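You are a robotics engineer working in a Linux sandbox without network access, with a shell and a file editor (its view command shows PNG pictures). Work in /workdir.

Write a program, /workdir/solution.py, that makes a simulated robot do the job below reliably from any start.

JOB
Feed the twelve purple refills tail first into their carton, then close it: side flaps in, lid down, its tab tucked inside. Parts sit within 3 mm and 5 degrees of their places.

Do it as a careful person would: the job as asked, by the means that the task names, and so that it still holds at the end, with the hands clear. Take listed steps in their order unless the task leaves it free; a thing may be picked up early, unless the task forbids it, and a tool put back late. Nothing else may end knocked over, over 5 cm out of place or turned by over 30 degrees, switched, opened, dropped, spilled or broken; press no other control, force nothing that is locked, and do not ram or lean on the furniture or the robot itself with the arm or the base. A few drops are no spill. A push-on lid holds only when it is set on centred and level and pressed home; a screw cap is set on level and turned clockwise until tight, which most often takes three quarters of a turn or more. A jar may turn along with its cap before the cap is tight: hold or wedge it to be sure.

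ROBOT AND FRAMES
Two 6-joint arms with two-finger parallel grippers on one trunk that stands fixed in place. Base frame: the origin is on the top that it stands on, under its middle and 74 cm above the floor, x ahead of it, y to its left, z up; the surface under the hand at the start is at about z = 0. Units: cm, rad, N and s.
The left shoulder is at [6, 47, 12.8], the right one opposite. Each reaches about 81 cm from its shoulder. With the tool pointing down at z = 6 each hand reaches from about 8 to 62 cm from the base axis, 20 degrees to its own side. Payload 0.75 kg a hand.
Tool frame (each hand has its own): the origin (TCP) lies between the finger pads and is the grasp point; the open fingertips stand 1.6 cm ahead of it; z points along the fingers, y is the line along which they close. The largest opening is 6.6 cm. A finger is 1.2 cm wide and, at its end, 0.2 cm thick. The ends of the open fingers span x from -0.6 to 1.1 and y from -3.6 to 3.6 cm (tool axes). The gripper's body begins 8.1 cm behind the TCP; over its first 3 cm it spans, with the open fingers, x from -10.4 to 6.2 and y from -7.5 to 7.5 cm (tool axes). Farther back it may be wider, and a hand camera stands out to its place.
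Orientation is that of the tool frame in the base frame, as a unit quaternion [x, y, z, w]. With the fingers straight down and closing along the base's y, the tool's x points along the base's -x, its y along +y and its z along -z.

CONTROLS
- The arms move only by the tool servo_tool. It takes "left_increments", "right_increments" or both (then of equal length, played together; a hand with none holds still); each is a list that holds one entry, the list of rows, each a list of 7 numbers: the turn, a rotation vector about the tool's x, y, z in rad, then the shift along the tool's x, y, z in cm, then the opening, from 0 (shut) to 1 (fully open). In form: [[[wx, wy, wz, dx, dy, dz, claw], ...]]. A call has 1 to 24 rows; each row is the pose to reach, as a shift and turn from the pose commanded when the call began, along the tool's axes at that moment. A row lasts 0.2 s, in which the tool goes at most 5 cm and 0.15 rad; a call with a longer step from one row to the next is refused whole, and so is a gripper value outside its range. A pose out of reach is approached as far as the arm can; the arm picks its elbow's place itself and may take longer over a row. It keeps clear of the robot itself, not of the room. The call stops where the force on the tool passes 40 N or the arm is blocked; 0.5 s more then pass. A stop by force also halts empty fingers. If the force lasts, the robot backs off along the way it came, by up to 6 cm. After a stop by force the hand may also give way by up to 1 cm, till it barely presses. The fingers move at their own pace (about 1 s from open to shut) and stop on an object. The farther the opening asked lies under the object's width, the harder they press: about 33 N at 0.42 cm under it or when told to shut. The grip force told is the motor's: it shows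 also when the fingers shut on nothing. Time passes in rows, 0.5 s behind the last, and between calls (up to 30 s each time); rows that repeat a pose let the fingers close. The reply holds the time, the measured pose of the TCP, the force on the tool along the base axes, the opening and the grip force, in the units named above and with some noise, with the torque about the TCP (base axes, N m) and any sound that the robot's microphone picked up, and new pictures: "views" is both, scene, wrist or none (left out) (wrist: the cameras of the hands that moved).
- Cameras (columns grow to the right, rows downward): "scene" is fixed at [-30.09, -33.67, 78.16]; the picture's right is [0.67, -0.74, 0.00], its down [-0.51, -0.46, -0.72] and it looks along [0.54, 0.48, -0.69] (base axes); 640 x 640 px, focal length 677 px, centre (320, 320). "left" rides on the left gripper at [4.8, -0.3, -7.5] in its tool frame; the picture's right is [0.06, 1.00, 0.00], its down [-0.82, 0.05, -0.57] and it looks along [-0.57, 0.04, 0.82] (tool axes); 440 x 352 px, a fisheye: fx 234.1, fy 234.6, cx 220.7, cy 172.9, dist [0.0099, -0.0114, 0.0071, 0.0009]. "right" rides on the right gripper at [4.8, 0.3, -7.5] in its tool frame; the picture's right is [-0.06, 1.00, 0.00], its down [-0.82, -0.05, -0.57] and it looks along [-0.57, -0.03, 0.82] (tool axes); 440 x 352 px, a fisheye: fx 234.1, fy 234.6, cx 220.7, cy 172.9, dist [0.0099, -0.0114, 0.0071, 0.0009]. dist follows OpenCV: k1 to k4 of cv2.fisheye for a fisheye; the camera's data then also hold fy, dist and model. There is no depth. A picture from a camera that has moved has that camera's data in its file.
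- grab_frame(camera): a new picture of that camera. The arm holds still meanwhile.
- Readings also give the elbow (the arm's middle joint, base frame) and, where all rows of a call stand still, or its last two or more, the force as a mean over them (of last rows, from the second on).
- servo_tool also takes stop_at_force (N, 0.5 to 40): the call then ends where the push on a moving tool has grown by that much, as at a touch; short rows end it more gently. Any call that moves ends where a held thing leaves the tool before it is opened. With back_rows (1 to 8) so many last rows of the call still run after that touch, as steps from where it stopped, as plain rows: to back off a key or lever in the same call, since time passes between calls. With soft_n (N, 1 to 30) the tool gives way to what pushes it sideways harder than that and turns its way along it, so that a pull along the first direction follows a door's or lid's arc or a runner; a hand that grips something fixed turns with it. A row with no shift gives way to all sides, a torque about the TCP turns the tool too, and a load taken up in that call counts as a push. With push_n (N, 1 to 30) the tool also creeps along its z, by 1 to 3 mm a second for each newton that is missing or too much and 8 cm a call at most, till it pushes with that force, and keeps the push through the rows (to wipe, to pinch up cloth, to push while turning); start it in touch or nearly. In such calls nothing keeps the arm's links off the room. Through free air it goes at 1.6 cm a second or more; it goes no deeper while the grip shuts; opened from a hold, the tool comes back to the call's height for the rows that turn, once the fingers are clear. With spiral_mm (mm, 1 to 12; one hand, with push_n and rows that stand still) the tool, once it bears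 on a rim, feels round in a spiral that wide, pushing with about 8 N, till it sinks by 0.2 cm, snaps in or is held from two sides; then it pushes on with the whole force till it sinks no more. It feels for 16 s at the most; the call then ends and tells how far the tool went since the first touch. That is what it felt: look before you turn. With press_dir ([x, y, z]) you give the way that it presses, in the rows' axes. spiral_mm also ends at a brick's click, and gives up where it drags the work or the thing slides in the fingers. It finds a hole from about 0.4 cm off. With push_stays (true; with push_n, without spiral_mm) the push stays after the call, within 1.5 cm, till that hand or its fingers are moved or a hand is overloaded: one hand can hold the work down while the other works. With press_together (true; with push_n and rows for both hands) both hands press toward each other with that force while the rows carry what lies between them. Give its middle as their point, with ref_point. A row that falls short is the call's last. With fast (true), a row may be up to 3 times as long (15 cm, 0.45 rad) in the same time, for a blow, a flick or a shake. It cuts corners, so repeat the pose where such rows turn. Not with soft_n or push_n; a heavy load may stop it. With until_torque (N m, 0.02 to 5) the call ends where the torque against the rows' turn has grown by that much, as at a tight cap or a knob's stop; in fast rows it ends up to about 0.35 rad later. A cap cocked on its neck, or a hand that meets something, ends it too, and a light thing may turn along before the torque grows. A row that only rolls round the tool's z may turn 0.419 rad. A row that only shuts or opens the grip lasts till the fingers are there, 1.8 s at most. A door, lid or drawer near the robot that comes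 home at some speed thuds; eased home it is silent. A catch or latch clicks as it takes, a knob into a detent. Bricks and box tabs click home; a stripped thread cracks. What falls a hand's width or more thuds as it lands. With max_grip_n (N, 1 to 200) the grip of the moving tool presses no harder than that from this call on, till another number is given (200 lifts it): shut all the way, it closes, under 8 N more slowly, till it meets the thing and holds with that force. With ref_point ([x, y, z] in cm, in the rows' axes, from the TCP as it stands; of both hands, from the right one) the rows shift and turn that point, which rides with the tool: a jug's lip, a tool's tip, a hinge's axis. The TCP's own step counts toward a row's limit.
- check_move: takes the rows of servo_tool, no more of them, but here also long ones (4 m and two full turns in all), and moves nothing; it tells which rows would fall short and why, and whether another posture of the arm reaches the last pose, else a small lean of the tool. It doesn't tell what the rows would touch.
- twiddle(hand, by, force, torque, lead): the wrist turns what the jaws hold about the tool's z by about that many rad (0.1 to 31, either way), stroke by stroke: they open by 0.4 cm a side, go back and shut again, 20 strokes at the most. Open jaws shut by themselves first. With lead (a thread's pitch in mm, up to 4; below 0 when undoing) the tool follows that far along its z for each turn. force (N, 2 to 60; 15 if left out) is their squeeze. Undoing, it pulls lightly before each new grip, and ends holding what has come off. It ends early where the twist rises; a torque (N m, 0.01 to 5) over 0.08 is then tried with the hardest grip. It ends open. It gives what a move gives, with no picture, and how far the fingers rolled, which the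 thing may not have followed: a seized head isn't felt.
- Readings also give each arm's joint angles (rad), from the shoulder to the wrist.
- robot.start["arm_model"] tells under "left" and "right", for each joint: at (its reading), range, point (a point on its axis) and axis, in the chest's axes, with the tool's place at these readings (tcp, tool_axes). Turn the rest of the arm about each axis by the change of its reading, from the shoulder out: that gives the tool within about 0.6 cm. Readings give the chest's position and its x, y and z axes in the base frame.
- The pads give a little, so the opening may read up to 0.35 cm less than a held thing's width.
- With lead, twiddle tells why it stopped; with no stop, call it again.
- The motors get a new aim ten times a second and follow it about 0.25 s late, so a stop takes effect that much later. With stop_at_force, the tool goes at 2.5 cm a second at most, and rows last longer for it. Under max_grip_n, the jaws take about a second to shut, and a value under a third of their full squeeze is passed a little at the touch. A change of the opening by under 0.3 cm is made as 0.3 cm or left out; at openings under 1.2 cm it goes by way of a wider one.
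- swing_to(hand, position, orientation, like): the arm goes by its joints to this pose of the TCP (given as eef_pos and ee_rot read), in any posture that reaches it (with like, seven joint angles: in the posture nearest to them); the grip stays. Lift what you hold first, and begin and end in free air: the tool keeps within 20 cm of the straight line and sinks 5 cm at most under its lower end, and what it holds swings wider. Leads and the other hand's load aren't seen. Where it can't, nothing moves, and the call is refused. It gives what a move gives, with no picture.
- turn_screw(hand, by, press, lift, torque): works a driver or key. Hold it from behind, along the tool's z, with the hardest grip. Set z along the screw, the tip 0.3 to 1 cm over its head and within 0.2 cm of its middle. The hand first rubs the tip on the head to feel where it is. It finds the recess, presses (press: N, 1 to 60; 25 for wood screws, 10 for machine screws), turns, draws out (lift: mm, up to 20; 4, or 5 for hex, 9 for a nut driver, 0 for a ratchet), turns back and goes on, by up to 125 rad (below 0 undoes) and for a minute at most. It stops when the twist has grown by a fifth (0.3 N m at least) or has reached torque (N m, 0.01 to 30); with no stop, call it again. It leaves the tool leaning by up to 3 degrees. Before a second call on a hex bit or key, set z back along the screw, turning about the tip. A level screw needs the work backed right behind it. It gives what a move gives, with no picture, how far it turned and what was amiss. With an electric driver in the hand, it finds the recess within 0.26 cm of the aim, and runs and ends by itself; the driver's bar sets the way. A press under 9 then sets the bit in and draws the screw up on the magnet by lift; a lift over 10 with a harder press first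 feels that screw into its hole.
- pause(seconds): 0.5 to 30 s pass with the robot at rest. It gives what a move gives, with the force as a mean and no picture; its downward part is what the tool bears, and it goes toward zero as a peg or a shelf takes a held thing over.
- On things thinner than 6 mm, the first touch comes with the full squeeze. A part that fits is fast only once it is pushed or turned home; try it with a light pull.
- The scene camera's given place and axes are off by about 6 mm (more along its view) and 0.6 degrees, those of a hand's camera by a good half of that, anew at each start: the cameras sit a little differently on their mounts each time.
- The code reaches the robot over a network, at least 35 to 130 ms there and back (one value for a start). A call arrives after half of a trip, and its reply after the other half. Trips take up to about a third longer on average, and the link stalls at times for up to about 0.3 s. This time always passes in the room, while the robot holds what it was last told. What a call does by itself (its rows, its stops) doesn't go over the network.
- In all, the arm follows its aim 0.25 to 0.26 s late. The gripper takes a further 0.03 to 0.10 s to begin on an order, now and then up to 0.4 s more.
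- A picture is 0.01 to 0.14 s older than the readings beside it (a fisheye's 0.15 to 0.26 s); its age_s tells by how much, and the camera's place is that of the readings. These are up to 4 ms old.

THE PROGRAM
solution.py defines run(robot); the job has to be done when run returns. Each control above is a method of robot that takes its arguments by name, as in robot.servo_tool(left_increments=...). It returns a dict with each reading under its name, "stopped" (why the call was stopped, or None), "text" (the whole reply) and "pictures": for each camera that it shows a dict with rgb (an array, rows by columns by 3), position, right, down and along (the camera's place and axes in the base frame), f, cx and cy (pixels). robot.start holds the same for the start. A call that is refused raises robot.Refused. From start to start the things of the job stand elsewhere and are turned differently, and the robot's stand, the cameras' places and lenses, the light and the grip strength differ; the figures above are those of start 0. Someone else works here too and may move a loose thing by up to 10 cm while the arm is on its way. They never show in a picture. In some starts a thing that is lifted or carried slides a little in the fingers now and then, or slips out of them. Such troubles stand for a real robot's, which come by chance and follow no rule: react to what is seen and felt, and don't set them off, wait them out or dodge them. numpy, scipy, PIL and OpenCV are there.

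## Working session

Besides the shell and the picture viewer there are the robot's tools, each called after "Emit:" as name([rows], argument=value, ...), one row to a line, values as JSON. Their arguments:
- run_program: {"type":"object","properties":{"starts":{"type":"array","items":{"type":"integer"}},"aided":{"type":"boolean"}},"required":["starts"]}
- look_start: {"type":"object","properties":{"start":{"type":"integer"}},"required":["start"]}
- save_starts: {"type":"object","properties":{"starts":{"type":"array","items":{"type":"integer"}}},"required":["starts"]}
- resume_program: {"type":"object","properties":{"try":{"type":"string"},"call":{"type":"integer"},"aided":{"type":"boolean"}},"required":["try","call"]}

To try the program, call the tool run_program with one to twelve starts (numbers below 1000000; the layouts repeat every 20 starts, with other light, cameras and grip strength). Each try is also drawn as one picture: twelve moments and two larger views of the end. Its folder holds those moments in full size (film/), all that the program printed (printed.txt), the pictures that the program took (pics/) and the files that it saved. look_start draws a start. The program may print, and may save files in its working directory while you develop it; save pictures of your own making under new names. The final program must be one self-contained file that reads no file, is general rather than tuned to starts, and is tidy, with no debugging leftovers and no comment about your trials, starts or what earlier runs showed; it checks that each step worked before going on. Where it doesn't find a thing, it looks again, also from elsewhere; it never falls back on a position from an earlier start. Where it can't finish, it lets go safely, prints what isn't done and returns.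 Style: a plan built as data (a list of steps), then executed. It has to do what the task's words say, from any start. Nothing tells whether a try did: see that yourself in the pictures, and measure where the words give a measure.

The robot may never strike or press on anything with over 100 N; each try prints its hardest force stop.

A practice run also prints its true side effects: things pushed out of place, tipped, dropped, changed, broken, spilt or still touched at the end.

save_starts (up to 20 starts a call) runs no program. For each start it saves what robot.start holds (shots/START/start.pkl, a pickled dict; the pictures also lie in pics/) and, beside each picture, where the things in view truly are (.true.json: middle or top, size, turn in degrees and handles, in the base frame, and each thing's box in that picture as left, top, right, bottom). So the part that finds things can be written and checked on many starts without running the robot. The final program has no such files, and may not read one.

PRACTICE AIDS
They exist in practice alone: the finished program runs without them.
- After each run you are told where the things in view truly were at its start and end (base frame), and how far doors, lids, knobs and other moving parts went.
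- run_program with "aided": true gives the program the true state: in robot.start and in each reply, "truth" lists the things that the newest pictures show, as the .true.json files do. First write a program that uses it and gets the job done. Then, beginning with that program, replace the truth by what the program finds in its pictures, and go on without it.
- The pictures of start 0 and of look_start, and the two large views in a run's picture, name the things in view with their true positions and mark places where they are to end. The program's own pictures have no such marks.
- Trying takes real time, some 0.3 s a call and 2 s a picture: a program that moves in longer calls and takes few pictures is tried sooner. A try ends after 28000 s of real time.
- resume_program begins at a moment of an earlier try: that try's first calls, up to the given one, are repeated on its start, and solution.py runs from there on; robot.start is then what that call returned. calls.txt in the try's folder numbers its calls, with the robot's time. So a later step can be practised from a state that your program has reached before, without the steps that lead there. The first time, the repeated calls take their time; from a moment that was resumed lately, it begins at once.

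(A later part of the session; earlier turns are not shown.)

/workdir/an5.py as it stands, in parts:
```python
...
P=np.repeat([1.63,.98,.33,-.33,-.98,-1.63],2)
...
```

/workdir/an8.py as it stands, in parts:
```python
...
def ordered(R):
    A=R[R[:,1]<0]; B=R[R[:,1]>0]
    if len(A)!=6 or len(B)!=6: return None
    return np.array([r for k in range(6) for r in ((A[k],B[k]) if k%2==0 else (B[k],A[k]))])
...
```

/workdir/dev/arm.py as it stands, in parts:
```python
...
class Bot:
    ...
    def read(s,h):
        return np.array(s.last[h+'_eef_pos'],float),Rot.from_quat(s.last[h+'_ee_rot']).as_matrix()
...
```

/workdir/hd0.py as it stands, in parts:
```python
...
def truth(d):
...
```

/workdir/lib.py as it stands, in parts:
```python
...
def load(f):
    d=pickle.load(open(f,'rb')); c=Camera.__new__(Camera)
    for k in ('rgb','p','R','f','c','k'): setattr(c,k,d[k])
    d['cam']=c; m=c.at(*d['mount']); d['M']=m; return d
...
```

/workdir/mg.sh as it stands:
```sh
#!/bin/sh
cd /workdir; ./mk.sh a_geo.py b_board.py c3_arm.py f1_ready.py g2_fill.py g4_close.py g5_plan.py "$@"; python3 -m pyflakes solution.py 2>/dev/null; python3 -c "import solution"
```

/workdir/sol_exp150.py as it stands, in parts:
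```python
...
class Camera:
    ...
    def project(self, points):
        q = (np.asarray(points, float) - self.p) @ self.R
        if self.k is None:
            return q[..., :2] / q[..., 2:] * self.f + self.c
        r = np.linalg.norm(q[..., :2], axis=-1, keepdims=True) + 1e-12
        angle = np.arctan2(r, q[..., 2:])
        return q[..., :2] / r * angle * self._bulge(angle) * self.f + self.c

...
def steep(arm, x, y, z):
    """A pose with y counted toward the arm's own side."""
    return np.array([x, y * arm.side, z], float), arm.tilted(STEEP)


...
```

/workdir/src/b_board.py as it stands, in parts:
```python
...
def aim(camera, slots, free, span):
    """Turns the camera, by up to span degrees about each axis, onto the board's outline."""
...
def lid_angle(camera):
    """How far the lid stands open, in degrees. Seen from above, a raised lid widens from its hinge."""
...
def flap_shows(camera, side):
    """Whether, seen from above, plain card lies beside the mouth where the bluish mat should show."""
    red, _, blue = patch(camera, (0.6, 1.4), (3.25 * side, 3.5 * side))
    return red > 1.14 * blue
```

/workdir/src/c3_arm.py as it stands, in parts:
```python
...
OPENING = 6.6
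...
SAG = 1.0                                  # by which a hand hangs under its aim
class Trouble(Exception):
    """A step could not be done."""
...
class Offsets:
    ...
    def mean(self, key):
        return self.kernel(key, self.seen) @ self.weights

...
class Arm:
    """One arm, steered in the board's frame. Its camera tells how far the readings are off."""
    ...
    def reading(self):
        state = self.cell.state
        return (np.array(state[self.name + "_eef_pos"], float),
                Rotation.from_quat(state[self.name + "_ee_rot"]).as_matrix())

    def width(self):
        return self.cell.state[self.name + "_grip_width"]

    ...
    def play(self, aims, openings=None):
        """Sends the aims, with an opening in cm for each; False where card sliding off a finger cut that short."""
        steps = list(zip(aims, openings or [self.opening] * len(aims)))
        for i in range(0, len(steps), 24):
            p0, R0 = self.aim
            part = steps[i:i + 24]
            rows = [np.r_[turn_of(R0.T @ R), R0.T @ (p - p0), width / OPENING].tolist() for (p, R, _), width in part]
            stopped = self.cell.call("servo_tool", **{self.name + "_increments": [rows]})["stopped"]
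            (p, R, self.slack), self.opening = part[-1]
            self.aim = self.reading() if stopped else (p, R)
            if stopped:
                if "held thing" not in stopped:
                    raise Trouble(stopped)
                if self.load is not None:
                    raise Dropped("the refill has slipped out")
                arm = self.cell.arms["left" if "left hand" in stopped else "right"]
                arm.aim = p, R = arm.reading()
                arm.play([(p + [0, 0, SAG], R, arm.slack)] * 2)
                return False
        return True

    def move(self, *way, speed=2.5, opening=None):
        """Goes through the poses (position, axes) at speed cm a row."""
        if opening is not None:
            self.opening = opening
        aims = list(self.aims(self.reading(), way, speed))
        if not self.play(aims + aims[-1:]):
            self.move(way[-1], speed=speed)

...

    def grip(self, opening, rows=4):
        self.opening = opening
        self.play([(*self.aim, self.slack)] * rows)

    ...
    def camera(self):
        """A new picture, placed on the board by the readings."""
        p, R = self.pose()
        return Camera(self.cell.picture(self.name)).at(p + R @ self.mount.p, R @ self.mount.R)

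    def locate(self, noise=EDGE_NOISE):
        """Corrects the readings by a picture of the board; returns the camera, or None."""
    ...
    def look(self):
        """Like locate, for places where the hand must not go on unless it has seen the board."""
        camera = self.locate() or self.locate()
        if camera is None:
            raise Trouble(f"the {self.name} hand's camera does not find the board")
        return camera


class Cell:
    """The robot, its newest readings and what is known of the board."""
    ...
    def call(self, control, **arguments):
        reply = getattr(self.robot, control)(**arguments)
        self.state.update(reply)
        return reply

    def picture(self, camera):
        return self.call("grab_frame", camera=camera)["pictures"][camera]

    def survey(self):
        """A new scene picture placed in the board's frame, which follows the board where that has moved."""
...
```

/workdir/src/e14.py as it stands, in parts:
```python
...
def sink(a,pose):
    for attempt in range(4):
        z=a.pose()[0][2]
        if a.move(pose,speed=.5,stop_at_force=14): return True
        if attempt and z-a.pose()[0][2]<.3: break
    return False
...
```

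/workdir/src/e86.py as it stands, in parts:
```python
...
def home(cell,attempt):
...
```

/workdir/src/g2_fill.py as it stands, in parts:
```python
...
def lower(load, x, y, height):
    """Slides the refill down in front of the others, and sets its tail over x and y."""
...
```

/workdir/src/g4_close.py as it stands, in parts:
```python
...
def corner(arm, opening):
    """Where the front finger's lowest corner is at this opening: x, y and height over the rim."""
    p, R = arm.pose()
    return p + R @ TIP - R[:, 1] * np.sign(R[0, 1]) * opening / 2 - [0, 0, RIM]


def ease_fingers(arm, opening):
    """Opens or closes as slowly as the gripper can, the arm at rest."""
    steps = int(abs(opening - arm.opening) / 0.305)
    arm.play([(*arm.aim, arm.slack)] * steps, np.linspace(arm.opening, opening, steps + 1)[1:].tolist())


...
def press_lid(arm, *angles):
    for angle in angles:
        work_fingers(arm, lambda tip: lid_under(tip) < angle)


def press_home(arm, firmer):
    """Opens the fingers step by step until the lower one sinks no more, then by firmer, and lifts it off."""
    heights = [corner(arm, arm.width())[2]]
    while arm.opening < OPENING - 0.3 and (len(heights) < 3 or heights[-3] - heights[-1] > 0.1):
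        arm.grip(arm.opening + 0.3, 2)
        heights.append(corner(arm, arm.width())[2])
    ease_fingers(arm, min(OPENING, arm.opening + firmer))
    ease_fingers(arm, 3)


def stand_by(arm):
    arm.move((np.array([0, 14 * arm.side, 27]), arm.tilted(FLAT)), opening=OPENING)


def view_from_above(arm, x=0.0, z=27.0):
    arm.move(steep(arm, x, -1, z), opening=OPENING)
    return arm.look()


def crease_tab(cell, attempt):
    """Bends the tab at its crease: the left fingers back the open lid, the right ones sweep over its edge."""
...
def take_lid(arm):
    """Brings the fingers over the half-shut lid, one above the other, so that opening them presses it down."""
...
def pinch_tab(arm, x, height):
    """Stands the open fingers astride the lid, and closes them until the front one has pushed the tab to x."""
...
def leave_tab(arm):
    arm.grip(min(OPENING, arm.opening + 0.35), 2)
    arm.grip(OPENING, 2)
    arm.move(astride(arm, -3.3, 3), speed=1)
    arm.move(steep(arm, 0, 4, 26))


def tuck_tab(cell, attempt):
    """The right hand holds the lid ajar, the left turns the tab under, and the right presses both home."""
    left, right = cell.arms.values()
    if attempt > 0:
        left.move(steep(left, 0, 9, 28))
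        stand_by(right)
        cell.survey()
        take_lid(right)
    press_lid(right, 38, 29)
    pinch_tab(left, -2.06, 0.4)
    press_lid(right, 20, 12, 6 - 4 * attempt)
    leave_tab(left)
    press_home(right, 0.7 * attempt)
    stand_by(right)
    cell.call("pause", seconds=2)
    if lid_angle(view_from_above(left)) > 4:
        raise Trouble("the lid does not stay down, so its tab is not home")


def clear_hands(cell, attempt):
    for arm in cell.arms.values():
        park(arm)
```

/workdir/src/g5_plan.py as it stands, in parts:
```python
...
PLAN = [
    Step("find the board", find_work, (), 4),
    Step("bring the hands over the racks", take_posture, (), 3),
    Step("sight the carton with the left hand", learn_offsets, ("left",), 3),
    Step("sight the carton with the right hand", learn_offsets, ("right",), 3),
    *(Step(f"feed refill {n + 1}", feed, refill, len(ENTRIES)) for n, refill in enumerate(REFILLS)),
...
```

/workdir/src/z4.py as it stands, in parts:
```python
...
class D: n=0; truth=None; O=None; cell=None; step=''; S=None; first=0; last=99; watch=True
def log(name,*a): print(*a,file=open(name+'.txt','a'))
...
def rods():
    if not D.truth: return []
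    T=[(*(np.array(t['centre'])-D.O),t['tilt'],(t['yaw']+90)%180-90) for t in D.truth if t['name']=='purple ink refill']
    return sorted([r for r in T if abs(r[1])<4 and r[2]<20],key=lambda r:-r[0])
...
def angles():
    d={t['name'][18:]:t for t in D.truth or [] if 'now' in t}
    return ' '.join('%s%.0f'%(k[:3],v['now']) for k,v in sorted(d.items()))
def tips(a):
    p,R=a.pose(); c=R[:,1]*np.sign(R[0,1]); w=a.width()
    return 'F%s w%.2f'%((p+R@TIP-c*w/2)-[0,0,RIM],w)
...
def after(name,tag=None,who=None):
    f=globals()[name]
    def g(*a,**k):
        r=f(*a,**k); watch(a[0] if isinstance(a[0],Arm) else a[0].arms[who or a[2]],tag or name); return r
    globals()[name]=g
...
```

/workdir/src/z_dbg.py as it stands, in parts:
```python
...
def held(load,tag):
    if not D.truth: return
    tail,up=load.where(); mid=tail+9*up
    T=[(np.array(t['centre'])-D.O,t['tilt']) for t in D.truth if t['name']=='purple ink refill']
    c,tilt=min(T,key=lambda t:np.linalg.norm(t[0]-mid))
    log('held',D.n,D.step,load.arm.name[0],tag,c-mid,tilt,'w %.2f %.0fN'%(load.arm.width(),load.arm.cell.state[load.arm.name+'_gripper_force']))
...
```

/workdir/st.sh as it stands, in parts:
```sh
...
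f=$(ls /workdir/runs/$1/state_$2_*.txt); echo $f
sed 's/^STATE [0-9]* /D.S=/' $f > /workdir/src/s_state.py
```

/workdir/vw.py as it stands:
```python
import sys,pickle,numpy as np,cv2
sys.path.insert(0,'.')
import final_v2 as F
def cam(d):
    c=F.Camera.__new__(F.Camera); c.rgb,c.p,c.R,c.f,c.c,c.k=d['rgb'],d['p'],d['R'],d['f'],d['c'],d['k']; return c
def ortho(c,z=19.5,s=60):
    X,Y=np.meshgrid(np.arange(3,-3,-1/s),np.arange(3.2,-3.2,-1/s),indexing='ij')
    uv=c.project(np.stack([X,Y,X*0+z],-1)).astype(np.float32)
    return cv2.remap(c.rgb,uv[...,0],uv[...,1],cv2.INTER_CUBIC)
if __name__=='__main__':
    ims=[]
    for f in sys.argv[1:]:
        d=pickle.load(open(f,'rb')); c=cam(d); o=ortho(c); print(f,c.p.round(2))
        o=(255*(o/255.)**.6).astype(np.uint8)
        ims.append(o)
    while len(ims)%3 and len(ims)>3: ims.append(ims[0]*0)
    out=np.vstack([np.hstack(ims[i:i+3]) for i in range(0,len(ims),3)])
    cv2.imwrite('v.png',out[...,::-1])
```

```bash
cd /workdir; cat st.sh; cat runs/153_start7044/fill.txt; grep "refill 1[012]" runs/153_start7044/held.txt; cat > src/e101.py <<'EOF'

_call2=Cell.call
def call2(self,control,**a):
    r=_call2(self,control,**a)
    t=r.get('text','')
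    for l in t.splitlines():
        if 'sound' in l.lower() or 'click' in l.lower() or 'heard' in l.lower(): log('ob',D.n,'SOUND',l[:150],[k for k in r if 'sound' in k or 'hear' in k])
    return r
Cell.call=call2
_grip=Arm.grip
def grip(self,*a):
    _grip(self,*a)
    if sys._getframe(1).f_code.co_name=='press_home':
        self.cell.picture('scene'); log('ob',D.n,'press',tips(self),angles(),self.cell.state['right_wrist_force'],self.cell.state['right_gripper_force'])
Arm.grip=grip
after('work_fingers','fingers'); after('leave_tab'); after('press_home')
EOF
python3 - <<'EOF'
def sub(f,a,b,n=1):
    s=open('/workdir/src/'+f).read(); assert s.count(a)>=1,(f,a); open('/workdir/src/'+f,'w').write(s.replace(a,b,n))
sub('b_board.py','    return red > 1.14 * blue','    return red > max(1.0, 1.14 * blue)')
sub('g4_close.py','''    arm.move(steep(arm, x, -1, z), opening=OPENING)
    return arm.look()''','''    arm.move(steep(arm, x, -1, z), opening=OPENING)
    return arm.locate() or arm.camera()''')
EOF
```

```text
#!/bin/sh
# st.sh run stepnumber -> src/s_state.py ; prints the call number
f=$(ls /workdir/runs/$1/state_$2_*.txt); echo $f
sed 's/^STATE [0-9]* /D.S=/' $f > /workdir/src/s_state.py
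56 1 c-0-1 17 L3 y3
84 2 c-0+1 17 15 L33 y13
114 3 c-0+1 17 15 11 L333 y133
145 4 c-0+0 18 15 11 9 L3334 y2222
184 5 c-0-1 18 16 12 10 5 L33344 y31122
212 6 c-0+0 18 16 11 10 5 3 L333334 y322221
240 7 c-0+1 18 16 11 10 5 3 -3 L3334445 y2331131
272 8 c-0-1 18 17 11 11 5 5 -2 -2 L23333444 y31323131
306 9 c-0-1 18 17 11 11 5 5 -2 -2 -7 L233334444 y323231312
340 10 c-0+0 18 16 11 11 5 4 -2 -2 -7 -9 L2333434444 y2223322212
367 11 c-1+1 17 15 10 10 4 3 -3 -3 -8 -10 -15 L23333444444 y23132313130
411 12 c-1-1 19 19 13 12 7 6 0 -1 -7 -7 -11 -14 L011121323444 y322323324201
321 feed refill 10 r mouth [-0.03  0.05 -0.07] 90 w 0.18
325 feed refill 10 r low [-0.04  0.01 -0.09] 88
354 feed refill 11 r mouth [-0.04  0.07 -0.07] 90 w 0.19
358 feed refill 11 r low [-0.02  0.02 -0.1 ] 88
383 feed refill 12 l mouth [ 0.04  0.01 -0.15] 90 w 0.22
387 feed refill 12 l low [ 0.08  0.05 -0.02] 88
```

```bash
cd /workdir; python3 - <<'EOF'
import glob,re,json,numpy as np
from an8 import *
for d in sorted(glob.glob('runs/15[13]_start*')):
    low={int(m.group(2)):int(m.group(1)) for m in re.finditer(r'(\d+) feed refill (\d+) . low',open(d+'/held.txt').read())}
    fill={int(l.split()[1]):int(l.split()[0]) for l in open(d+'/fill.txt')}
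    L=[json.loads(l) for l in open(d+'/truth.txt')]
    e=[x for x in L if x['tag']=='feed refill 12'][-1]; R=ordered(rods(e))
    e1=[x for x in L if x['tag']=='feed refill 11'][-1]; R1=rods(e1)
    print(d[5:],' '.join('%2d'%(fill[n]-low[n]-5-3*(n==12)) for n in range(1,13)),'| dx11 %.2f'%(R1[:,0]-P[:len(R1)]).mean(),'dx12 %.2f'%(R[:,0]-P).mean() if R is not None else '', 'y12 %.1f'%R[11,1], 'x12 %.2f'%R[11,0])
EOF
./st.sh 153_start7155 16; ./mg.sh z4.py e101.py s_state.py
```

```text
151_start1384  8  7  5  7  3  6  4  4  5 14  2  0 | dx11 0.03 dx12 0.10 y12 -1.0 x12 -1.70
151_start6000  2  5 11  1  4  8  8  6  2  3 12  4 | dx11 0.06 dx12 0.20 y12 -1.2 x12 -1.40
151_start6021  5 16  2  7  4  9  4  3  5 11 16  2 | dx11 0.10 dx12 0.12 y12 -1.2 x12 -1.80
151_start6042 10  6 11  7  5 12 16  6  8  2 16  4 | dx11 0.10 dx12 0.06 y12 -1.2 x12 -1.60
151_start6063  2 14  9  4  6 12 10  6  4 11  4 11 | dx11 0.08 dx12 0.13 y12 -1.2 x12 -1.50
151_start6085  8  8  5  4  2  3  2  5  2  7 16  9 | dx11 0.13 dx12 0.13 y12 -1.3 x12 -1.50
151_start6107 12  2  2  4  7  6  5  4 11  5  6  6 | dx11 -0.02 dx12 0.21 y12 -1.3 x12 -1.50
151_start6129  5  6  2  4  8  5  8  6  4  4  4  2 | dx11 -0.00 dx12 0.17 y12 -1.3 x12 -1.60
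151_start6151  7  7  9  1  6  5  1  6  4  4 10  7 | dx11 0.12 dx12 0.13 y12 -1.0 x12 -1.60
151_start6176  9  3  5  6  7  6  4  6  5  4  4  3 | dx11 -0.01 dx12 0.13 y12 -1.3 x12 -1.50
153_start7001  7  6  4  6 10  3  7  7  4  5 10  9 | dx11 0.09 dx12 0.07 y12 -1.3 x12 -1.60
153_start7022  5  6  8  6  5 15  4  2  5  4  9  4 | dx11 0.11 dx12 0.18 y12 -1.2 x12 -1.50
153_start7044  5  5  6  5 16  4  5  8 10 10  4 16 | dx11 0.03 dx12 0.30 y12 -1.1 x12 -1.40
153_start7066  7  5  7  6  0 16  2  5  6 10  3  4 | dx11 0.07 dx12 0.11 y12 -1.1 x12 -1.50
153_start7088  6 13  4 13  6  1  6  5  2 16 16  4 | dx11 0.02 dx12 0.09 y12 -1.0 x12 -1.60
153_start7111  6  2  6  3  9  3  8  3 14  4  5  6 | dx11 0.02 dx12 0.12 y12 -1.2 x12 -1.50
153_start7133 12  5  9  8  5 10  2  9  7 14 10  4 | dx11 0.04 dx12 0.13 y12 -1.0 x12 -1.50
153_start7155  5  6  3 16 16 13  8  3  6  6  8  5 | dx11 0.03 dx12 0.06 y12 -1.3 x12 -1.70
153_start7177  7  8 14  6  7  5  4  9  6  4 16  7 | dx11 0.01 dx12 0.02 y12 -1.3 x12 -1.60
153_start7199 11  8  9  5  5  5  8  5  9  8  9  2 | dx11 0.06 dx12 0.05 y12 -1.3 x12 -1.60
/workdir/runs/153_start7155/state_16_440.txt
```

Emit:
resume_program(try="153_start7155", call=440, aided=true)

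```text
start 7155: the program ran to its end; ended at 697 s after 118 calls; force stops 0; side effects: none; picture: runs/154_start7155/film.png
truly, at the start (base frame, cm): purple ink refill middle [14.8, 14.0, 10.3], turned 180.0 degrees; purple ink refill middle [22.8, 14.0, 10.3], turned 180.0 degrees; purple ink refill middle [14.8, 18.5, 10.3], turned 180.0 degrees; purple ink refill middle [22.8, 18.5, 10.3], turned 180.0 degrees; purple ink refill middle [14.8, 23.0, 10.3], turned 180.0 degrees; purple ink refill middle [22.8, 23.0, 10.3], turned 180.0 degrees; purple ink refill middle [14.8, -13.0, 10.3], turned 180.0 degrees; purple ink refill middle [22.8, -13.0, 10.3], turned 180.0 degrees; purple ink refill middle [14.8, -17.5, 10.3], turned 180.0 degrees; purple ink refill middle [22.8, -17.5, 10.3], turned 180.0 degrees; purple ink refill middle [14.8, -22.0, 10.3], turned 180.0 degrees; purple ink refill middle [22.8, -22.0, 10.3], turned 180.0 degrees; purple ink carton tuck tab middle [23.4, 0.5, 24.1], turned to 12.0 degrees (shut 100.0, open 0.0); purple ink carton lid middle [22.0, 0.5, 21.7], turned to 122.0 degrees (shut 0.0, open 150.0); purple ink carton left flap middle [19.0, 3.6, 21.1], turned to 112.0 degrees (shut 0.0, open 140.0); purple ink carton right flap middle [19.0, -2.7, 21.0], turned to 118.0 degrees (shut 0.0, open 140.0)
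truly, at the end (base frame, cm): purple ink carton right flap middle [18.9, -1.1, 20.2], turned to 1.4 degrees (shut 0.0, open 140.0); purple ink carton left flap middle [19.0, 2.2, 20.2], turned to 1.4 degrees (shut 0.0, open 140.0); purple ink carton lid middle [18.9, 0.5, 20.3], turned to 0.0 degrees (shut 0.0, open 150.0); purple ink carton tuck tab middle [16.7, 0.6, 19.7], turned to 83.0 degrees (shut 100.0, open 0.0); purple ink refill carton middle [18.8, 0.5, 10.7], turned -91.0 degrees; refill packing board middle [18.8, 0.5, 3.5], turned -90.0 degrees; refill carton leaflet middle [48.6, -3.5, 13.3], turned -84.0 degrees; practice cloth middle [31.0, -53.8, 1.5], its own corners [[22.3, -47.1, 2.0], [20.2, -60.6, 0.2], [38.8, -59.4, 1.2], [40.8, -49.1, 0.1]], 31% lying open
truly, parts that move: purple ink carton tuck tab turns from 100 (shut) to 0 (open) degrees: 12 at the start, 12 to 97.7 on the way, 83 at the end; purple ink carton lid turns from 0 (shut) to 150 (open) degrees: 122 at the start, 0 to 124.5 on the way, 0 at the end; purple ink carton left flap turns from 0 (shut) to 140 (open) degrees: 112 at the start, -0 to 112.1 on the way, 1.4 at the end; purple ink carton right flap turns from 0 (shut) to 140 (open) degrees: 118 at the start, 1.4 to 118.1 on the way, 1.4 at the end
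Done: twelve refills are in the carton, and it is closed.
lef1 lid0 rig1 tuc83
```

```bash
cd /workdir; cat runs/154_start7155/ob.txt; cat > t64.py <<'EOF'
import glob,pickle,numpy as np,cv2,sys
from vw import cam
ims=[]
for f in sorted(glob.glob('runs/153_start7155/*_top.pkl'))[2:]+sorted(glob.glob('runs/153_start7177/*_top.pkl'))[2:]+sorted(glob.glob('runs/153_start7001/*_top.pkl'))[2:]:
    c=cam(pickle.load(open(f,'rb')))
    X,Y=np.meshgrid(np.arange(3.5,-3.5,-1/36),np.arange(3.7,-3.7,-1/36),indexing='ij')
    uv=c.project(np.stack([X,Y,X*0+20.1],-1)).astype(np.float32)
    o=cv2.remap(c.rgb,uv[...,0],uv[...,1],cv2.INTER_CUBIC); ims.append((255*(o/255.)**.7).astype(np.uint8))
cv2.imwrite('v.png',np.hstack(ims)[...,::-1])
EOF
python3 t64.py
```

```text
465 TOP crease 1.71 lef112 lid118 rig118 tuc49 c-0+0
495 r fingers F[-0.   -1.02  0.39] w6.58 lef8 lid72 rig8 tuc46 c-1+0 L222333333333
511 TOP 11.8 white 1.97 0.98 1.15 lef10 lid42 rig10 tuc46 c-1+2
514 r fingers F[ 0.66 -1.08  1.98] w1.90 lef9 lid37 rig9 tuc46 c-1+0 L33444
516 r fingers F[ 0.44 -1.15  1.42] w3.09 lef7 lid29 rig7 tuc46 c-1+0 L3444
529 l fingers F[-2.36  0.24  0.48] w5.22 lef7 lid29 rig7 tuc82 c-0+0 L3444
531 l fingers F[-2.06  0.25  0.42] w4.62 lef7 lid30 rig7 tuc98 c-1+0 L3333
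533 r fingers F[ 0.14 -1.3   0.84] w3.99 lef5 lid19 rig5 tuc94 c-1+0 L3333
535 r fingers F[ 0.07 -1.31  0.68] w4.39 lef4 lid15 rig4 tuc90 c-1+0 L3333
537 r fingers F[-0.   -1.27  0.53] w4.99 lef3 lid10 rig3 tuc89 c-1+0 L3333
542 l leave_tab F[-3.25  2.8   5.  ] w6.60 lef3 lid10 rig3 tuc89 c-1+0 L3444
544 press F[-0.08 -1.28  0.41] w5.28 lef2 lid6 rig2 tuc87 [-0.1, -1.2, -0.6] 0.0
546 press F[-0.16 -1.32  0.23] w5.56 lef2 lid2 rig2 tuc84 [-0.4, -0.5, -0.7] 0.1
548 press F[-0.26 -1.34  0.17] w5.87 lef1 lid0 rig1 tuc83 [0.1, -0.7, 1.3] 0.1
550 press F[-0.1  -1.31  0.15] w6.10 lef1 lid-0 rig1 tuc83 [1.2, 0.2, 1.2] 0.0
552 r press_home F[ 0.33 -1.12  1.58] w3.00 lef1 lid0 rig1 tuc83 c-0+0 L3444
556 TOP 2.0 white 3.76 1.02 0.98 lef1 lid0 rig1 tuc83 c-0+0
```

```bash
cd /workdir; grep -il "click\|microphone\|sound\|thud" runs/*/*.txt | head; grep -ih "click\|microphone\|sound\|thud" runs/*/*.txt | cut -c1-200 | sort | uniq -c | sort -rn | head; grep -n "click\|sound" src*/*.py final_v*.py | cut -c1-160 | head
```

```text
runs/008_start0/printed.txt
runs/043_start633/extra.txt
runs/044_start633/extra.txt
runs/045_start1989/state_16_438.txt
runs/104_start1021/extra.txt
runs/129_start1021/extra.txt
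runs/153_start7044/state_16_412.txt
      1 [406] SOUND ['heard: thud, thud']
      1 [330] SOUND ['heard: thud']
      1 [261] SOUND ['heard: thud']
      1 STATE 438 b'c%0O{c|4V0+dgcjc~VJIB1D7+5!TuWMMyNFOhx9gkfBT&GH$aBrKC_ah}5-6B4r3$Y?Psl87fJsemkz^`91gZz3+P8&-2Io?mt}i-p4+U^IYp(=USJKefYA)ZcSyHet1zu!`RF$Y;35%f8(%svN~yHM-5wH=W6TVE_uw%-pNAJ*44(v%EZaZ#GM*8|Cp
      1 STATE 412 b'c%0O{c|29$`~PhyA!(3`kTPT_5($;HPKL}$Q5niSWS)mqGAkL6Btwc2BAHTZZ-q#y$T?-otO$itiGBxrxxb(9=l%KAeLwC$?)&`lJ~+?)dR^DG*IIk+^KM@OOA?q8=;mK%$Rd$TEUX+H$a6n2IlI}}*g26S*ExAQy7)?*v~YH_l5q5N@USy;b2IZLN3x
      1 438 rest ['heard: thud']
      1 280 feed refill 8 ['heard: thud', 'stopped in row 3 (left hand): the held thing left the tool; the commanded pose is now the measured one']
      1 166 feed refill 5 ['heard: thud']
      1 103 trial ['heard: thud']
src/e101.py:7:        if 'sound' in l.lower() or 'click' in l.lower() or 'heard' in l.lower(): log('ob',D.n,'SOUND',l[:150],[k for k in r if 'sound' in k or 'he
src/e49.py:11:            print(d,(R.pose()[0]+R.pose()[1]@TIP).round(2),np.round(r['right_wrist_force']),r['stopped'],[l for l in r['text'].split('\n') if 'sou
src_old1/z_dbg.py:16:        for w in ('hear','sound','click','thud'):
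src_old2/z_dbg.py:19:        for w in ('hear','sound','click','thud','microphone'):
src_old5/e49.py:11:            print(d,(R.pose()[0]+R.pose()[1]@TIP).round(2),np.round(r['right_wrist_force']),r['stopped'],[l for l in r['text'].split('\n') if
```

View /workdir/v.png

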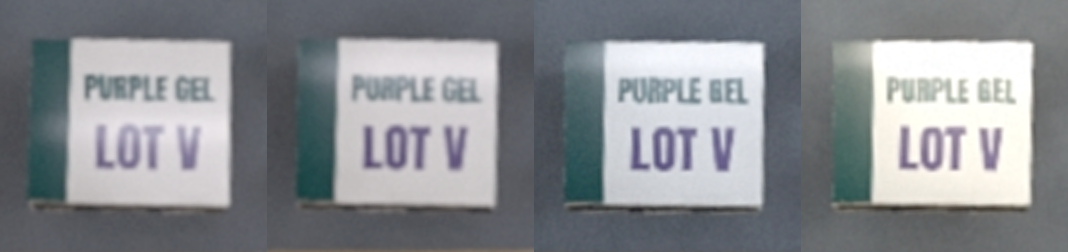

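```bash
cd /workdir; python3 - <<'EOF'
def sub(f,a,b,n=1):
    s=open('/workdir/src/'+f).read(); assert s.count(a)>=1,(f,a); open('/workdir/src/'+f,'w').write(s.replace(a,b,n))
sub('g4_close.py','''    """Opens the fingers step by step until the lower one sinks no more, then by firmer, and lifts it off."""
    heights = [corner(arm, arm.width())[2]]
    while arm.opening < OPENING - 0.3 and (len(heights) < 3 or heights[-3] - heights[-1] > 0.1):
        arm.grip(arm.opening + 0.3, 2)
        heights.append(corner(arm, arm.width())[2])
    ease_fingers(arm, min(OPENING, arm.opening + firmer))
    ease_fingers(arm, 3)
''','''    """Opens the fingers, then lowers the hand, until the lower finger sinks no more; presses on by firmer."""
    heights = [corner(arm, arm.width())[2]]
    while len(heights) < 4 or (len(heights) < 13 and heights[-4] - heights[-1] > 0.12):
        if arm.opening < OPENING - 0.31:
            arm.grip(arm.opening + 0.31, 2)
        else:
            arm.sink(0.15)
        heights.append(corner(arm, arm.width())[2])
    arm.sink(firmer)
    ease_fingers(arm, 3)
''')
sub('c3_arm.py','''    def grip(self, opening, rows=4):''','''    def sink(self, depth):
        self.play([(self.aim[0] - [0, 0, depth], self.aim[1], self.slack)] * 2)

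    def grip(self, opening, rows=4):''')
sub('c3_arm.py','''                arm.aim = p, R = arm.reading()
                arm.play([(p + [0, 0, SAG], R, arm.slack)] * 2)
''','''                arm.aim = arm.reading()
                arm.sink(-SAG)
''')
s=open('/workdir/src/g4_close.py').read()
a=s.index('def tuck_tab'); b=s.index('def clear_hands')
s=s[:a]+'''def tuck_tab(cell, attempt):
    """The right hand holds the lid ajar, the left turns the tab under, and the right presses both home."""
    left, right = cell.arms.values()
    entered = False
    if attempt > 0:
        stand_by(right)
        entered = attempt % 2 == 1 and lid_angle(view_from_above(left)) < 10
        left.move(steep(left, 0, 9, 28))
        cell.survey()
        take_lid(right)
    press_lid(right, 38, 29)
    if not entered:
        pinch_tab(left, -2.06 + 0.05 * attempt, 0.4)
    press_lid(right, 20, 12, 6)
    if not entered:
        leave_tab(left)
    press_home(right, 0.15 * attempt)
    stand_by(right)
    cell.call("pause", seconds=2)
    camera = view_from_above(left)
    if lid_angle(camera) > 4:
        raise Trouble("the lid does not stay down, so its tab is not home")
    if flap_shows(camera, 1) or flap_shows(camera, -1):
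        raise Trouble("a flap stands outside the lid")


'''+s[b:]
open('/workdir/src/g4_close.py','w').write(s)
EOF
cat > src/e102.py <<'EOF'

_rolled=rolled
def rolled(arm,x,height,opening,roll):
    return _rolled(arm,x,height+(2 if D.miss==1 else 0),opening,roll)
_flat=flat
def flat(arm,x,y,height,*a):
    return _flat(arm,x+(0.9 if D.miss==2 and x>3.5 else 0),y,height,*a)
def crease3(cell,attempt):
    D.miss=0 if attempt else 1+(D.O[1]>2)+(D.O[1]<-2)
    try: crease_tab(cell,attempt)
    finally: print(attempt,D.miss,angles())
PLAN[16]=PLAN[16]._replace(action=crease3)
del PLAN[17:]
del PLAN[4:16]
EOF
./mg.sh z4.py e102.py
```

```text
(no output)
```

Emit:
run_program(starts=[1,7,13,16,6], aided=true)

```text
start 1: the program ran to its end; ended at 118 s after 86 calls; force stops 0; side effects: none; picture: runs/155_start1/film.png
truly, at the start (base frame, cm): purple ink refill middle [14.8, 14.0, 10.3], turned -180.0 degrees; purple ink refill middle [22.8, 14.0, 10.3], turned -180.0 degrees; purple ink refill middle [14.8, 18.5, 10.3], turned -180.0 degrees; purple ink refill middle [22.8, 18.5, 10.3], turned -180.0 degrees; purple ink refill middle [14.8, 23.0, 10.3], turned -180.0 degrees; purple ink refill middle [22.8, 23.0, 10.3], turned -180.0 degrees; purple ink refill middle [14.8, -13.0, 10.3], turned -180.0 degrees; purple ink refill middle [22.8, -13.0, 10.3], turned -180.0 degrees; purple ink refill middle [14.8, -17.5, 10.3], turned -180.0 degrees; purple ink refill middle [22.8, -17.5, 10.3], turned -180.0 degrees; purple ink refill middle [14.8, -22.0, 10.3], turned -180.0 degrees; purple ink refill middle [22.8, -22.0, 10.3], turned -180.0 degrees; purple ink carton tuck tab middle [23.4, 0.5, 24.1], turned to 12.0 degrees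 (shut 100.0, open 0.0); purple ink carton lid middle [22.0, 0.5, 21.7], turned to 122.0 degrees (shut 0.0, open 150.0); purple ink carton left flap middle [18.9, 3.6, 21.1], turned to 112.0 degrees (shut 0.0, open 140.0); purple ink carton right flap middle [19.0, -2.7, 21.0], turned to 118.0 degrees (shut 0.0, open 140.0)
truly, at the end (base frame, cm): purple ink refill middle [14.8, 14.0, 10.3], turned 0.0 degrees; purple ink refill middle [22.8, 14.0, 10.3], turned 0.0 degrees; purple ink refill middle [14.8, 18.5, 10.3], turned 0.0 degrees; purple ink refill middle [22.8, 18.5, 10.3], turned 0.0 degrees; purple ink refill middle [14.8, 23.0, 10.3], turned 0.0 degrees; purple ink refill middle [22.8, 23.0, 10.3], turned 0.0 degrees; purple ink refill middle [14.8, -13.0, 10.3], turned 0.0 degrees; purple ink refill middle [22.8, -13.0, 10.3], turned 0.0 degrees; purple ink refill middle [14.8, -17.5, 10.3], turned 0.0 degrees; purple ink refill middle [22.8, -17.5, 10.3], turned 0.0 degrees; purple ink refill middle [14.8, -22.0, 10.3], turned 0.0 degrees; purple ink refill middle [22.8, -22.0, 10.3], turned 0.0 degrees; purple ink carton left flap middle [19.0, 3.6, 21.1], turned to 112.0 degrees (shut 0.0, open 140.0); purple ink carton tuck tab middle [23.0, 0.4, 24.1], turned to 51.5 degrees (shut 100.0, open 0.0); purple ink carton right flap middle [18.9, -2.6, 21.0], turned to 118.0 degrees (shut 0.0, open 140.0); purple ink carton lid middle [22.0, 0.4, 21.7], turned to 121.9 degrees (shut 0.0, open 150.0)
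truly, parts that move: purple ink carton tuck tab turns from 100 (shut) to 0 (open) degrees: 12 at the start, 12 to 100 on the way, 51.5 at the end; purple ink carton lid turns from 0 (shut) to 150 (open) degrees: 122 at the start, 121.6 to 122.6 on the way, 121.9 at the end; purple ink carton left flap turns from 0 (shut) to 140 (open) degrees: 112 at the start, 112 to 112 on the way, 112 at the end; purple ink carton right flap turns from 0 (shut) to 140 (open) degrees: 118 at the start, 118 to 118 on the way, 118 at the end
0 1 lef112 lid122 rig118 tuc12
crease the tab: the tab is still straight
1 0 lef112 lid122 rig118 tuc52
Done: twelve refills are in the carton, and it is closed.
lef112 lid122 rig118 tuc52

start 7: the program ran to its end; ended at 120 s after 85 calls; force stops 0; side effects: none; picture: runs/155_start7/film.png
truly, at the start (base frame, cm): purple ink refill middle [14.8, 9.0, 10.3], turned 180.0 degrees; purple ink refill middle [22.8, 9.0, 10.3], turned 180.0 degrees; purple ink refill middle [14.8, 13.5, 10.3], turned 180.0 degrees; purple ink refill middle [22.8, 13.5, 10.3], turned 180.0 degrees; purple ink refill middle [14.8, 18.0, 10.3], turned 180.0 degrees; purple ink refill middle [22.8, 18.0, 10.3], turned 180.0 degrees; purple ink refill middle [14.8, -18.0, 10.3], turned 180.0 degrees; purple ink refill middle [22.8, -18.0, 10.3], turned 180.0 degrees; purple ink refill middle [14.8, -22.5, 10.3], turned 180.0 degrees; purple ink refill middle [22.8, -22.5, 10.3], turned 180.0 degrees; purple ink refill middle [14.8, -27.0, 10.3], turned 180.0 degrees; purple ink refill middle [22.8, -27.0, 10.3], turned 180.0 degrees; purple ink carton tuck tab middle [23.4, -4.5, 24.1], turned to 12.0 degrees (shut 100.0, open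 0.0); purple ink carton lid middle [22.0, -4.5, 21.7], turned to 122.0 degrees (shut 0.0, open 150.0); purple ink carton left flap middle [19.0, -1.4, 21.1], turned to 112.0 degrees (shut 0.0, open 140.0); purple ink refill carton middle [18.8, -4.5, 10.7], turned -90.0 degrees
truly, at the end (base frame, cm): purple ink refill middle [14.8, 9.0, 10.3], turned 0.0 degrees; purple ink refill middle [22.8, 9.0, 10.3], turned 0.0 degrees; purple ink refill middle [14.8, 13.5, 10.3], turned 0.0 degrees; purple ink refill middle [22.8, 13.5, 10.3], turned 0.0 degrees; purple ink refill middle [14.8, 18.0, 10.3], turned 0.0 degrees; purple ink refill middle [22.8, 18.0, 10.3], turned 0.0 degrees; purple ink refill middle [14.8, -18.0, 10.3], turned 0.0 degrees; purple ink refill middle [22.8, -18.0, 10.3], turned 0.0 degrees; purple ink refill middle [14.8, -22.5, 10.3], turned 0.0 degrees; purple ink refill middle [22.8, -22.5, 10.3], turned 0.0 degrees; purple ink refill middle [14.8, -27.0, 10.3], turned 0.0 degrees; purple ink refill middle [22.8, -27.0, 10.3], turned 0.0 degrees; purple ink carton left flap middle [19.0, -1.4, 21.1], turned to 112.0 degrees (shut 0.0, open 140.0); purple ink carton tuck tab middle [22.7, -4.6, 24.3], turned to 54.2 degrees (shut 100.0, open 0.0); purple ink carton lid middle [21.9, -4.6, 21.8], turned to 118.5 degrees (shut 0.0, open 150.0); purple ink carton right flap middle [18.9, -7.7, 21.0], turned to 118.0 degrees (shut 0.0, open 140.0)
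truly, parts that move: purple ink carton tuck tab turns from 100 (shut) to 0 (open) degrees: 12 at the start, 12 to 100 on the way, 54.2 at the end; purple ink carton lid turns from 0 (shut) to 150 (open) degrees: 122 at the start, 118.2 to 136.5 on the way, 118.5 at the end; purple ink carton left flap turns from 0 (shut) to 140 (open) degrees: 112 at the start, 112 to 112 on the way, 112 at the end; purple ink carton right flap turns from 0 (shut) to 140 (open) degrees: 118 at the start, 118 to 118 on the way, 118 at the end
0 2 lef112 lid130 rig118 tuc51
crease the tab: the tab is still straight
1 0 lef112 lid118 rig118 tuc54
Done: twelve refills are in the carton, and it is closed.
lef112 lid118 rig118 tuc54

start 13: the program ran to its end; ended at 114 s after 83 calls; force stops 0; side effects: none; picture: runs/155_start13/film.png
truly, at the start (base frame, cm): purple ink refill middle [14.8, 9.0, 10.3], turned -180.0 degrees; purple ink refill middle [22.8, 9.0, 10.3], turned -180.0 degrees; purple ink refill middle [14.8, 13.5, 10.3], turned -180.0 degrees; purple ink refill middle [22.8, 13.5, 10.3], turned -180.0 degrees; purple ink refill middle [14.8, 18.0, 10.3], turned -180.0 degrees; purple ink refill middle [22.8, 18.0, 10.3], turned -180.0 degrees; purple ink refill middle [14.8, -18.0, 10.3], turned -180.0 degrees; purple ink refill middle [22.8, -18.0, 10.3], turned -180.0 degrees; purple ink refill middle [14.8, -22.5, 10.3], turned -180.0 degrees; purple ink refill middle [22.8, -22.5, 10.3], turned -180.0 degrees; purple ink refill middle [14.8, -27.0, 10.3], turned -180.0 degrees; purple ink refill middle [22.8, -27.0, 10.3], turned -180.0 degrees; purple ink carton tuck tab middle [23.4, -4.5, 24.1], turned to 12.0 degrees (shut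 100.0, open 0.0); purple ink carton left flap middle [19.0, -1.4, 21.1], turned to 112.0 degrees (shut 0.0, open 140.0); purple ink carton lid middle [22.1, -4.5, 21.7], turned to 122.0 degrees (shut 0.0, open 150.0); purple ink carton right flap middle [19.0, -7.7, 21.0], turned to 118.0 degrees (shut 0.0, open 140.0)
truly, at the end (base frame, cm): purple ink refill middle [14.8, 9.0, 10.3], turned 180.0 degrees; purple ink refill middle [22.8, 9.0, 10.3], turned 180.0 degrees; purple ink refill middle [14.8, 13.5, 10.3], turned 180.0 degrees; purple ink refill middle [22.8, 13.5, 10.3], turned 180.0 degrees; purple ink refill middle [14.8, 18.0, 10.3], turned 180.0 degrees; purple ink refill middle [22.8, 18.0, 10.3], turned 180.0 degrees; purple ink refill middle [14.8, -18.0, 10.3], turned 180.0 degrees; purple ink refill middle [22.8, -18.0, 10.3], turned 180.0 degrees; purple ink refill middle [14.8, -22.5, 10.3], turned 180.0 degrees; purple ink refill middle [22.8, -22.5, 10.3], turned 180.0 degrees; purple ink refill middle [14.8, -27.0, 10.3], turned 180.0 degrees; purple ink refill middle [22.8, -27.0, 10.3], turned 180.0 degrees; purple ink carton left flap middle [19.0, -1.4, 21.1], turned to 112.0 degrees (shut 0.0, open 140.0); purple ink carton tuck tab middle [22.5, -4.6, 24.4], turned to 41.9 degrees (shut 100.0, open 0.0); purple ink carton lid middle [21.8, -4.6, 21.8], turned to 114.8 degrees (shut 0.0, open 150.0); purple ink carton right flap middle [18.9, -7.7, 21.0], turned to 118.0 degrees (shut 0.0, open 140.0)
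truly, parts that move: purple ink carton tuck tab turns from 100 (shut) to 0 (open) degrees: 12 at the start, 12 to 78.9 on the way, 41.9 at the end; purple ink carton left flap turns from 0 (shut) to 140 (open) degrees: 112 at the start, 112 to 112 on the way, 112 at the end; purple ink carton lid turns from 0 (shut) to 150 (open) degrees: 122 at the start, 114.8 to 130.8 on the way, 114.8 at the end; purple ink carton right flap turns from 0 (shut) to 140 (open) degrees: 118 at the start, 118 to 118 on the way, 118 at the end
0 2 lef112 lid130 rig118 tuc35
crease the tab: the tab is still straight
1 0 lef112 lid115 rig118 tuc42
Done: twelve refills are in the carton, and it is closed.
lef112 lid115 rig118 tuc42

start 16: the program ran to its end; ended at 123 s after 86 calls; force stops 0; side effects: none; picture: runs/155_start16/film.png
truly, at the start (base frame, cm): purple ink refill middle [14.8, 19.0, 10.3], turned 180.0 degrees; purple ink refill middle [22.8, 19.0, 10.3], turned 180.0 degrees; purple ink refill middle [14.8, 23.5, 10.3], turned 180.0 degrees; purple ink refill middle [22.8, 23.5, 10.3], turned 180.0 degrees; purple ink refill middle [14.8, 28.0, 10.3], turned 180.0 degrees; purple ink refill middle [22.8, 28.0, 10.3], turned 180.0 degrees; purple ink refill middle [14.8, -8.0, 10.3], turned 180.0 degrees; purple ink refill middle [22.8, -8.0, 10.3], turned 180.0 degrees; purple ink refill middle [14.8, -12.5, 10.3], turned 180.0 degrees; purple ink refill middle [22.8, -12.5, 10.3], turned 180.0 degrees; purple ink refill middle [14.8, -17.0, 10.3], turned 180.0 degrees; purple ink refill middle [22.8, -17.0, 10.3], turned 180.0 degrees; purple ink carton tuck tab middle [23.4, 5.5, 24.1], turned to 12.0 degrees (shut 100.0, open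 0.0); purple ink carton left flap middle [19.0, 8.6, 21.1], turned to 112.0 degrees (shut 0.0, open 140.0); purple ink carton lid middle [22.0, 5.5, 21.7], turned to 122.0 degrees (shut 0.0, open 150.0); purple ink carton right flap middle [19.0, 2.3, 21.0], turned to 118.0 degrees (shut 0.0, open 140.0)
truly, at the end (base frame, cm): purple ink refill middle [14.8, 19.0, 10.3], turned 0.0 degrees; purple ink refill middle [22.8, 19.0, 10.3], turned 0.0 degrees; purple ink refill middle [14.8, 23.5, 10.3], turned 0.0 degrees; purple ink refill middle [22.8, 23.5, 10.3], turned 0.0 degrees; purple ink refill middle [14.8, 28.0, 10.3], turned 0.0 degrees; purple ink refill middle [22.8, 28.0, 10.3], turned 0.0 degrees; purple ink refill middle [14.8, -8.0, 10.3], turned 0.0 degrees; purple ink refill middle [22.8, -8.0, 10.3], turned 0.0 degrees; purple ink refill middle [14.8, -12.5, 10.3], turned 0.0 degrees; purple ink refill middle [22.8, -12.5, 10.3], turned 0.0 degrees; purple ink refill middle [14.8, -17.0, 10.3], turned 0.0 degrees; purple ink refill middle [22.8, -17.0, 10.3], turned 0.0 degrees; purple ink carton left flap middle [19.0, 8.6, 21.1], turned to 112.0 degrees (shut 0.0, open 140.0); purple ink carton tuck tab middle [23.0, 5.4, 24.1], turned to 50.7 degrees (shut 100.0, open 0.0); purple ink carton lid middle [22.0, 5.5, 21.7], turned to 122.4 degrees (shut 0.0, open 150.0); purple ink carton right flap middle [18.9, 2.4, 21.0], turned to 118.0 degrees (shut 0.0, open 140.0)
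truly, parts that move: purple ink carton tuck tab turns from 100 (shut) to 0 (open) degrees: 12 at the start, 12 to 98.4 on the way, 50.7 at the end; purple ink carton left flap turns from 0 (shut) to 140 (open) degrees: 112 at the start, 112 to 112 on the way, 112 at the end; purple ink carton lid turns from 0 (shut) to 150 (open) degrees: 122 at the start, 121.5 to 128.2 on the way, 122.4 at the end; purple ink carton right flap turns from 0 (shut) to 140 (open) degrees: 118 at the start, 118 to 118 on the way, 118 at the end
0 2 lef112 lid128 rig118 tuc44
crease the tab: the tab is still straight
1 0 lef112 lid122 rig118 tuc51
Done: twelve refills are in the carton, and it is closed.
lef112 lid122 rig118 tuc51

start 6: the program ran to its end; ended at 119 s after 83 calls; force stops 0; side effects: none; picture: runs/155_start6/film.png
truly, at the start (base frame, cm): purple ink refill middle [14.8, 19.0, 10.3], turned -180.0 degrees; purple ink refill middle [22.8, 19.0, 10.3], turned -180.0 degrees; purple ink refill middle [14.8, 23.5, 10.3], turned -180.0 degrees; purple ink refill middle [22.8, 23.5, 10.3], turned -180.0 degrees; purple ink refill middle [14.8, 28.0, 10.3], turned -180.0 degrees; purple ink refill middle [22.8, 28.0, 10.3], turned -180.0 degrees; purple ink refill middle [14.8, -8.0, 10.3], turned -180.0 degrees; purple ink refill middle [22.8, -8.0, 10.3], turned -180.0 degrees; purple ink refill middle [14.8, -12.5, 10.3], turned -180.0 degrees; purple ink refill middle [22.8, -12.5, 10.3], turned -180.0 degrees; purple ink refill middle [14.8, -17.0, 10.3], turned -180.0 degrees; purple ink refill middle [22.8, -17.0, 10.3], turned -180.0 degrees; purple ink carton tuck tab middle [23.4, 5.5, 24.1], turned to 12.0 degrees (shut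 100.0, open 0.0); purple ink carton lid middle [22.0, 5.5, 21.7], turned to 122.0 degrees (shut 0.0, open 150.0); purple ink carton right flap middle [18.9, 2.3, 21.0], turned to 118.0 degrees (shut 0.0, open 140.0); purple ink carton left flap middle [18.9, 8.6, 21.1], turned to 112.0 degrees (shut 0.0, open 140.0)
truly, at the end (base frame, cm): purple ink refill middle [14.8, 19.0, 10.3], turned 0.0 degrees; purple ink refill middle [22.8, 19.0, 10.3], turned 0.0 degrees; purple ink refill middle [14.8, 23.5, 10.3], turned 0.0 degrees; purple ink refill middle [22.8, 23.5, 10.3], turned 0.0 degrees; purple ink refill middle [14.8, 28.0, 10.3], turned 0.0 degrees; purple ink refill middle [22.8, 28.0, 10.3], turned 0.0 degrees; purple ink refill middle [14.8, -8.0, 10.3], turned 0.0 degrees; purple ink refill middle [22.8, -8.0, 10.3], turned 0.0 degrees; purple ink refill middle [14.8, -12.5, 10.3], turned 0.0 degrees; purple ink refill middle [22.8, -12.5, 10.3], turned 0.0 degrees; purple ink refill middle [14.8, -17.0, 10.3], turned 0.0 degrees; purple ink refill middle [22.8, -17.0, 10.3], turned 0.0 degrees; purple ink carton left flap middle [19.0, 8.6, 21.1], turned to 112.0 degrees (shut 0.0, open 140.0); purple ink carton tuck tab middle [22.4, 5.4, 24.4], turned to 48.4 degrees (shut 100.0, open 0.0); purple ink carton lid middle [21.8, 5.4, 21.8], turned to 114.4 degrees (shut 0.0, open 150.0); purple ink carton right flap middle [18.9, 2.4, 21.0], turned to 118.0 degrees (shut 0.0, open 140.0)
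truly, parts that move: purple ink carton tuck tab turns from 100 (shut) to 0 (open) degrees: 12 at the start, 12 to 94 on the way, 48.4 at the end; purple ink carton lid turns from 0 (shut) to 150 (open) degrees: 122 at the start, 114.4 to 129 on the way, 114.4 at the end; purple ink carton right flap turns from 0 (shut) to 140 (open) degrees: 118 at the start, 118 to 118 on the way, 118 at the end; purple ink carton left flap turns from 0 (shut) to 140 (open) degrees: 112 at the start, 112 to 112 on the way, 112 at the end
0 2 lef112 lid129 rig118 tuc40
crease the tab: the tab is still straight
1 0 lef112 lid114 rig118 tuc48
Done: twelve refills are in the carton, and it is closed.
lef112 lid114 rig118 tuc48
```

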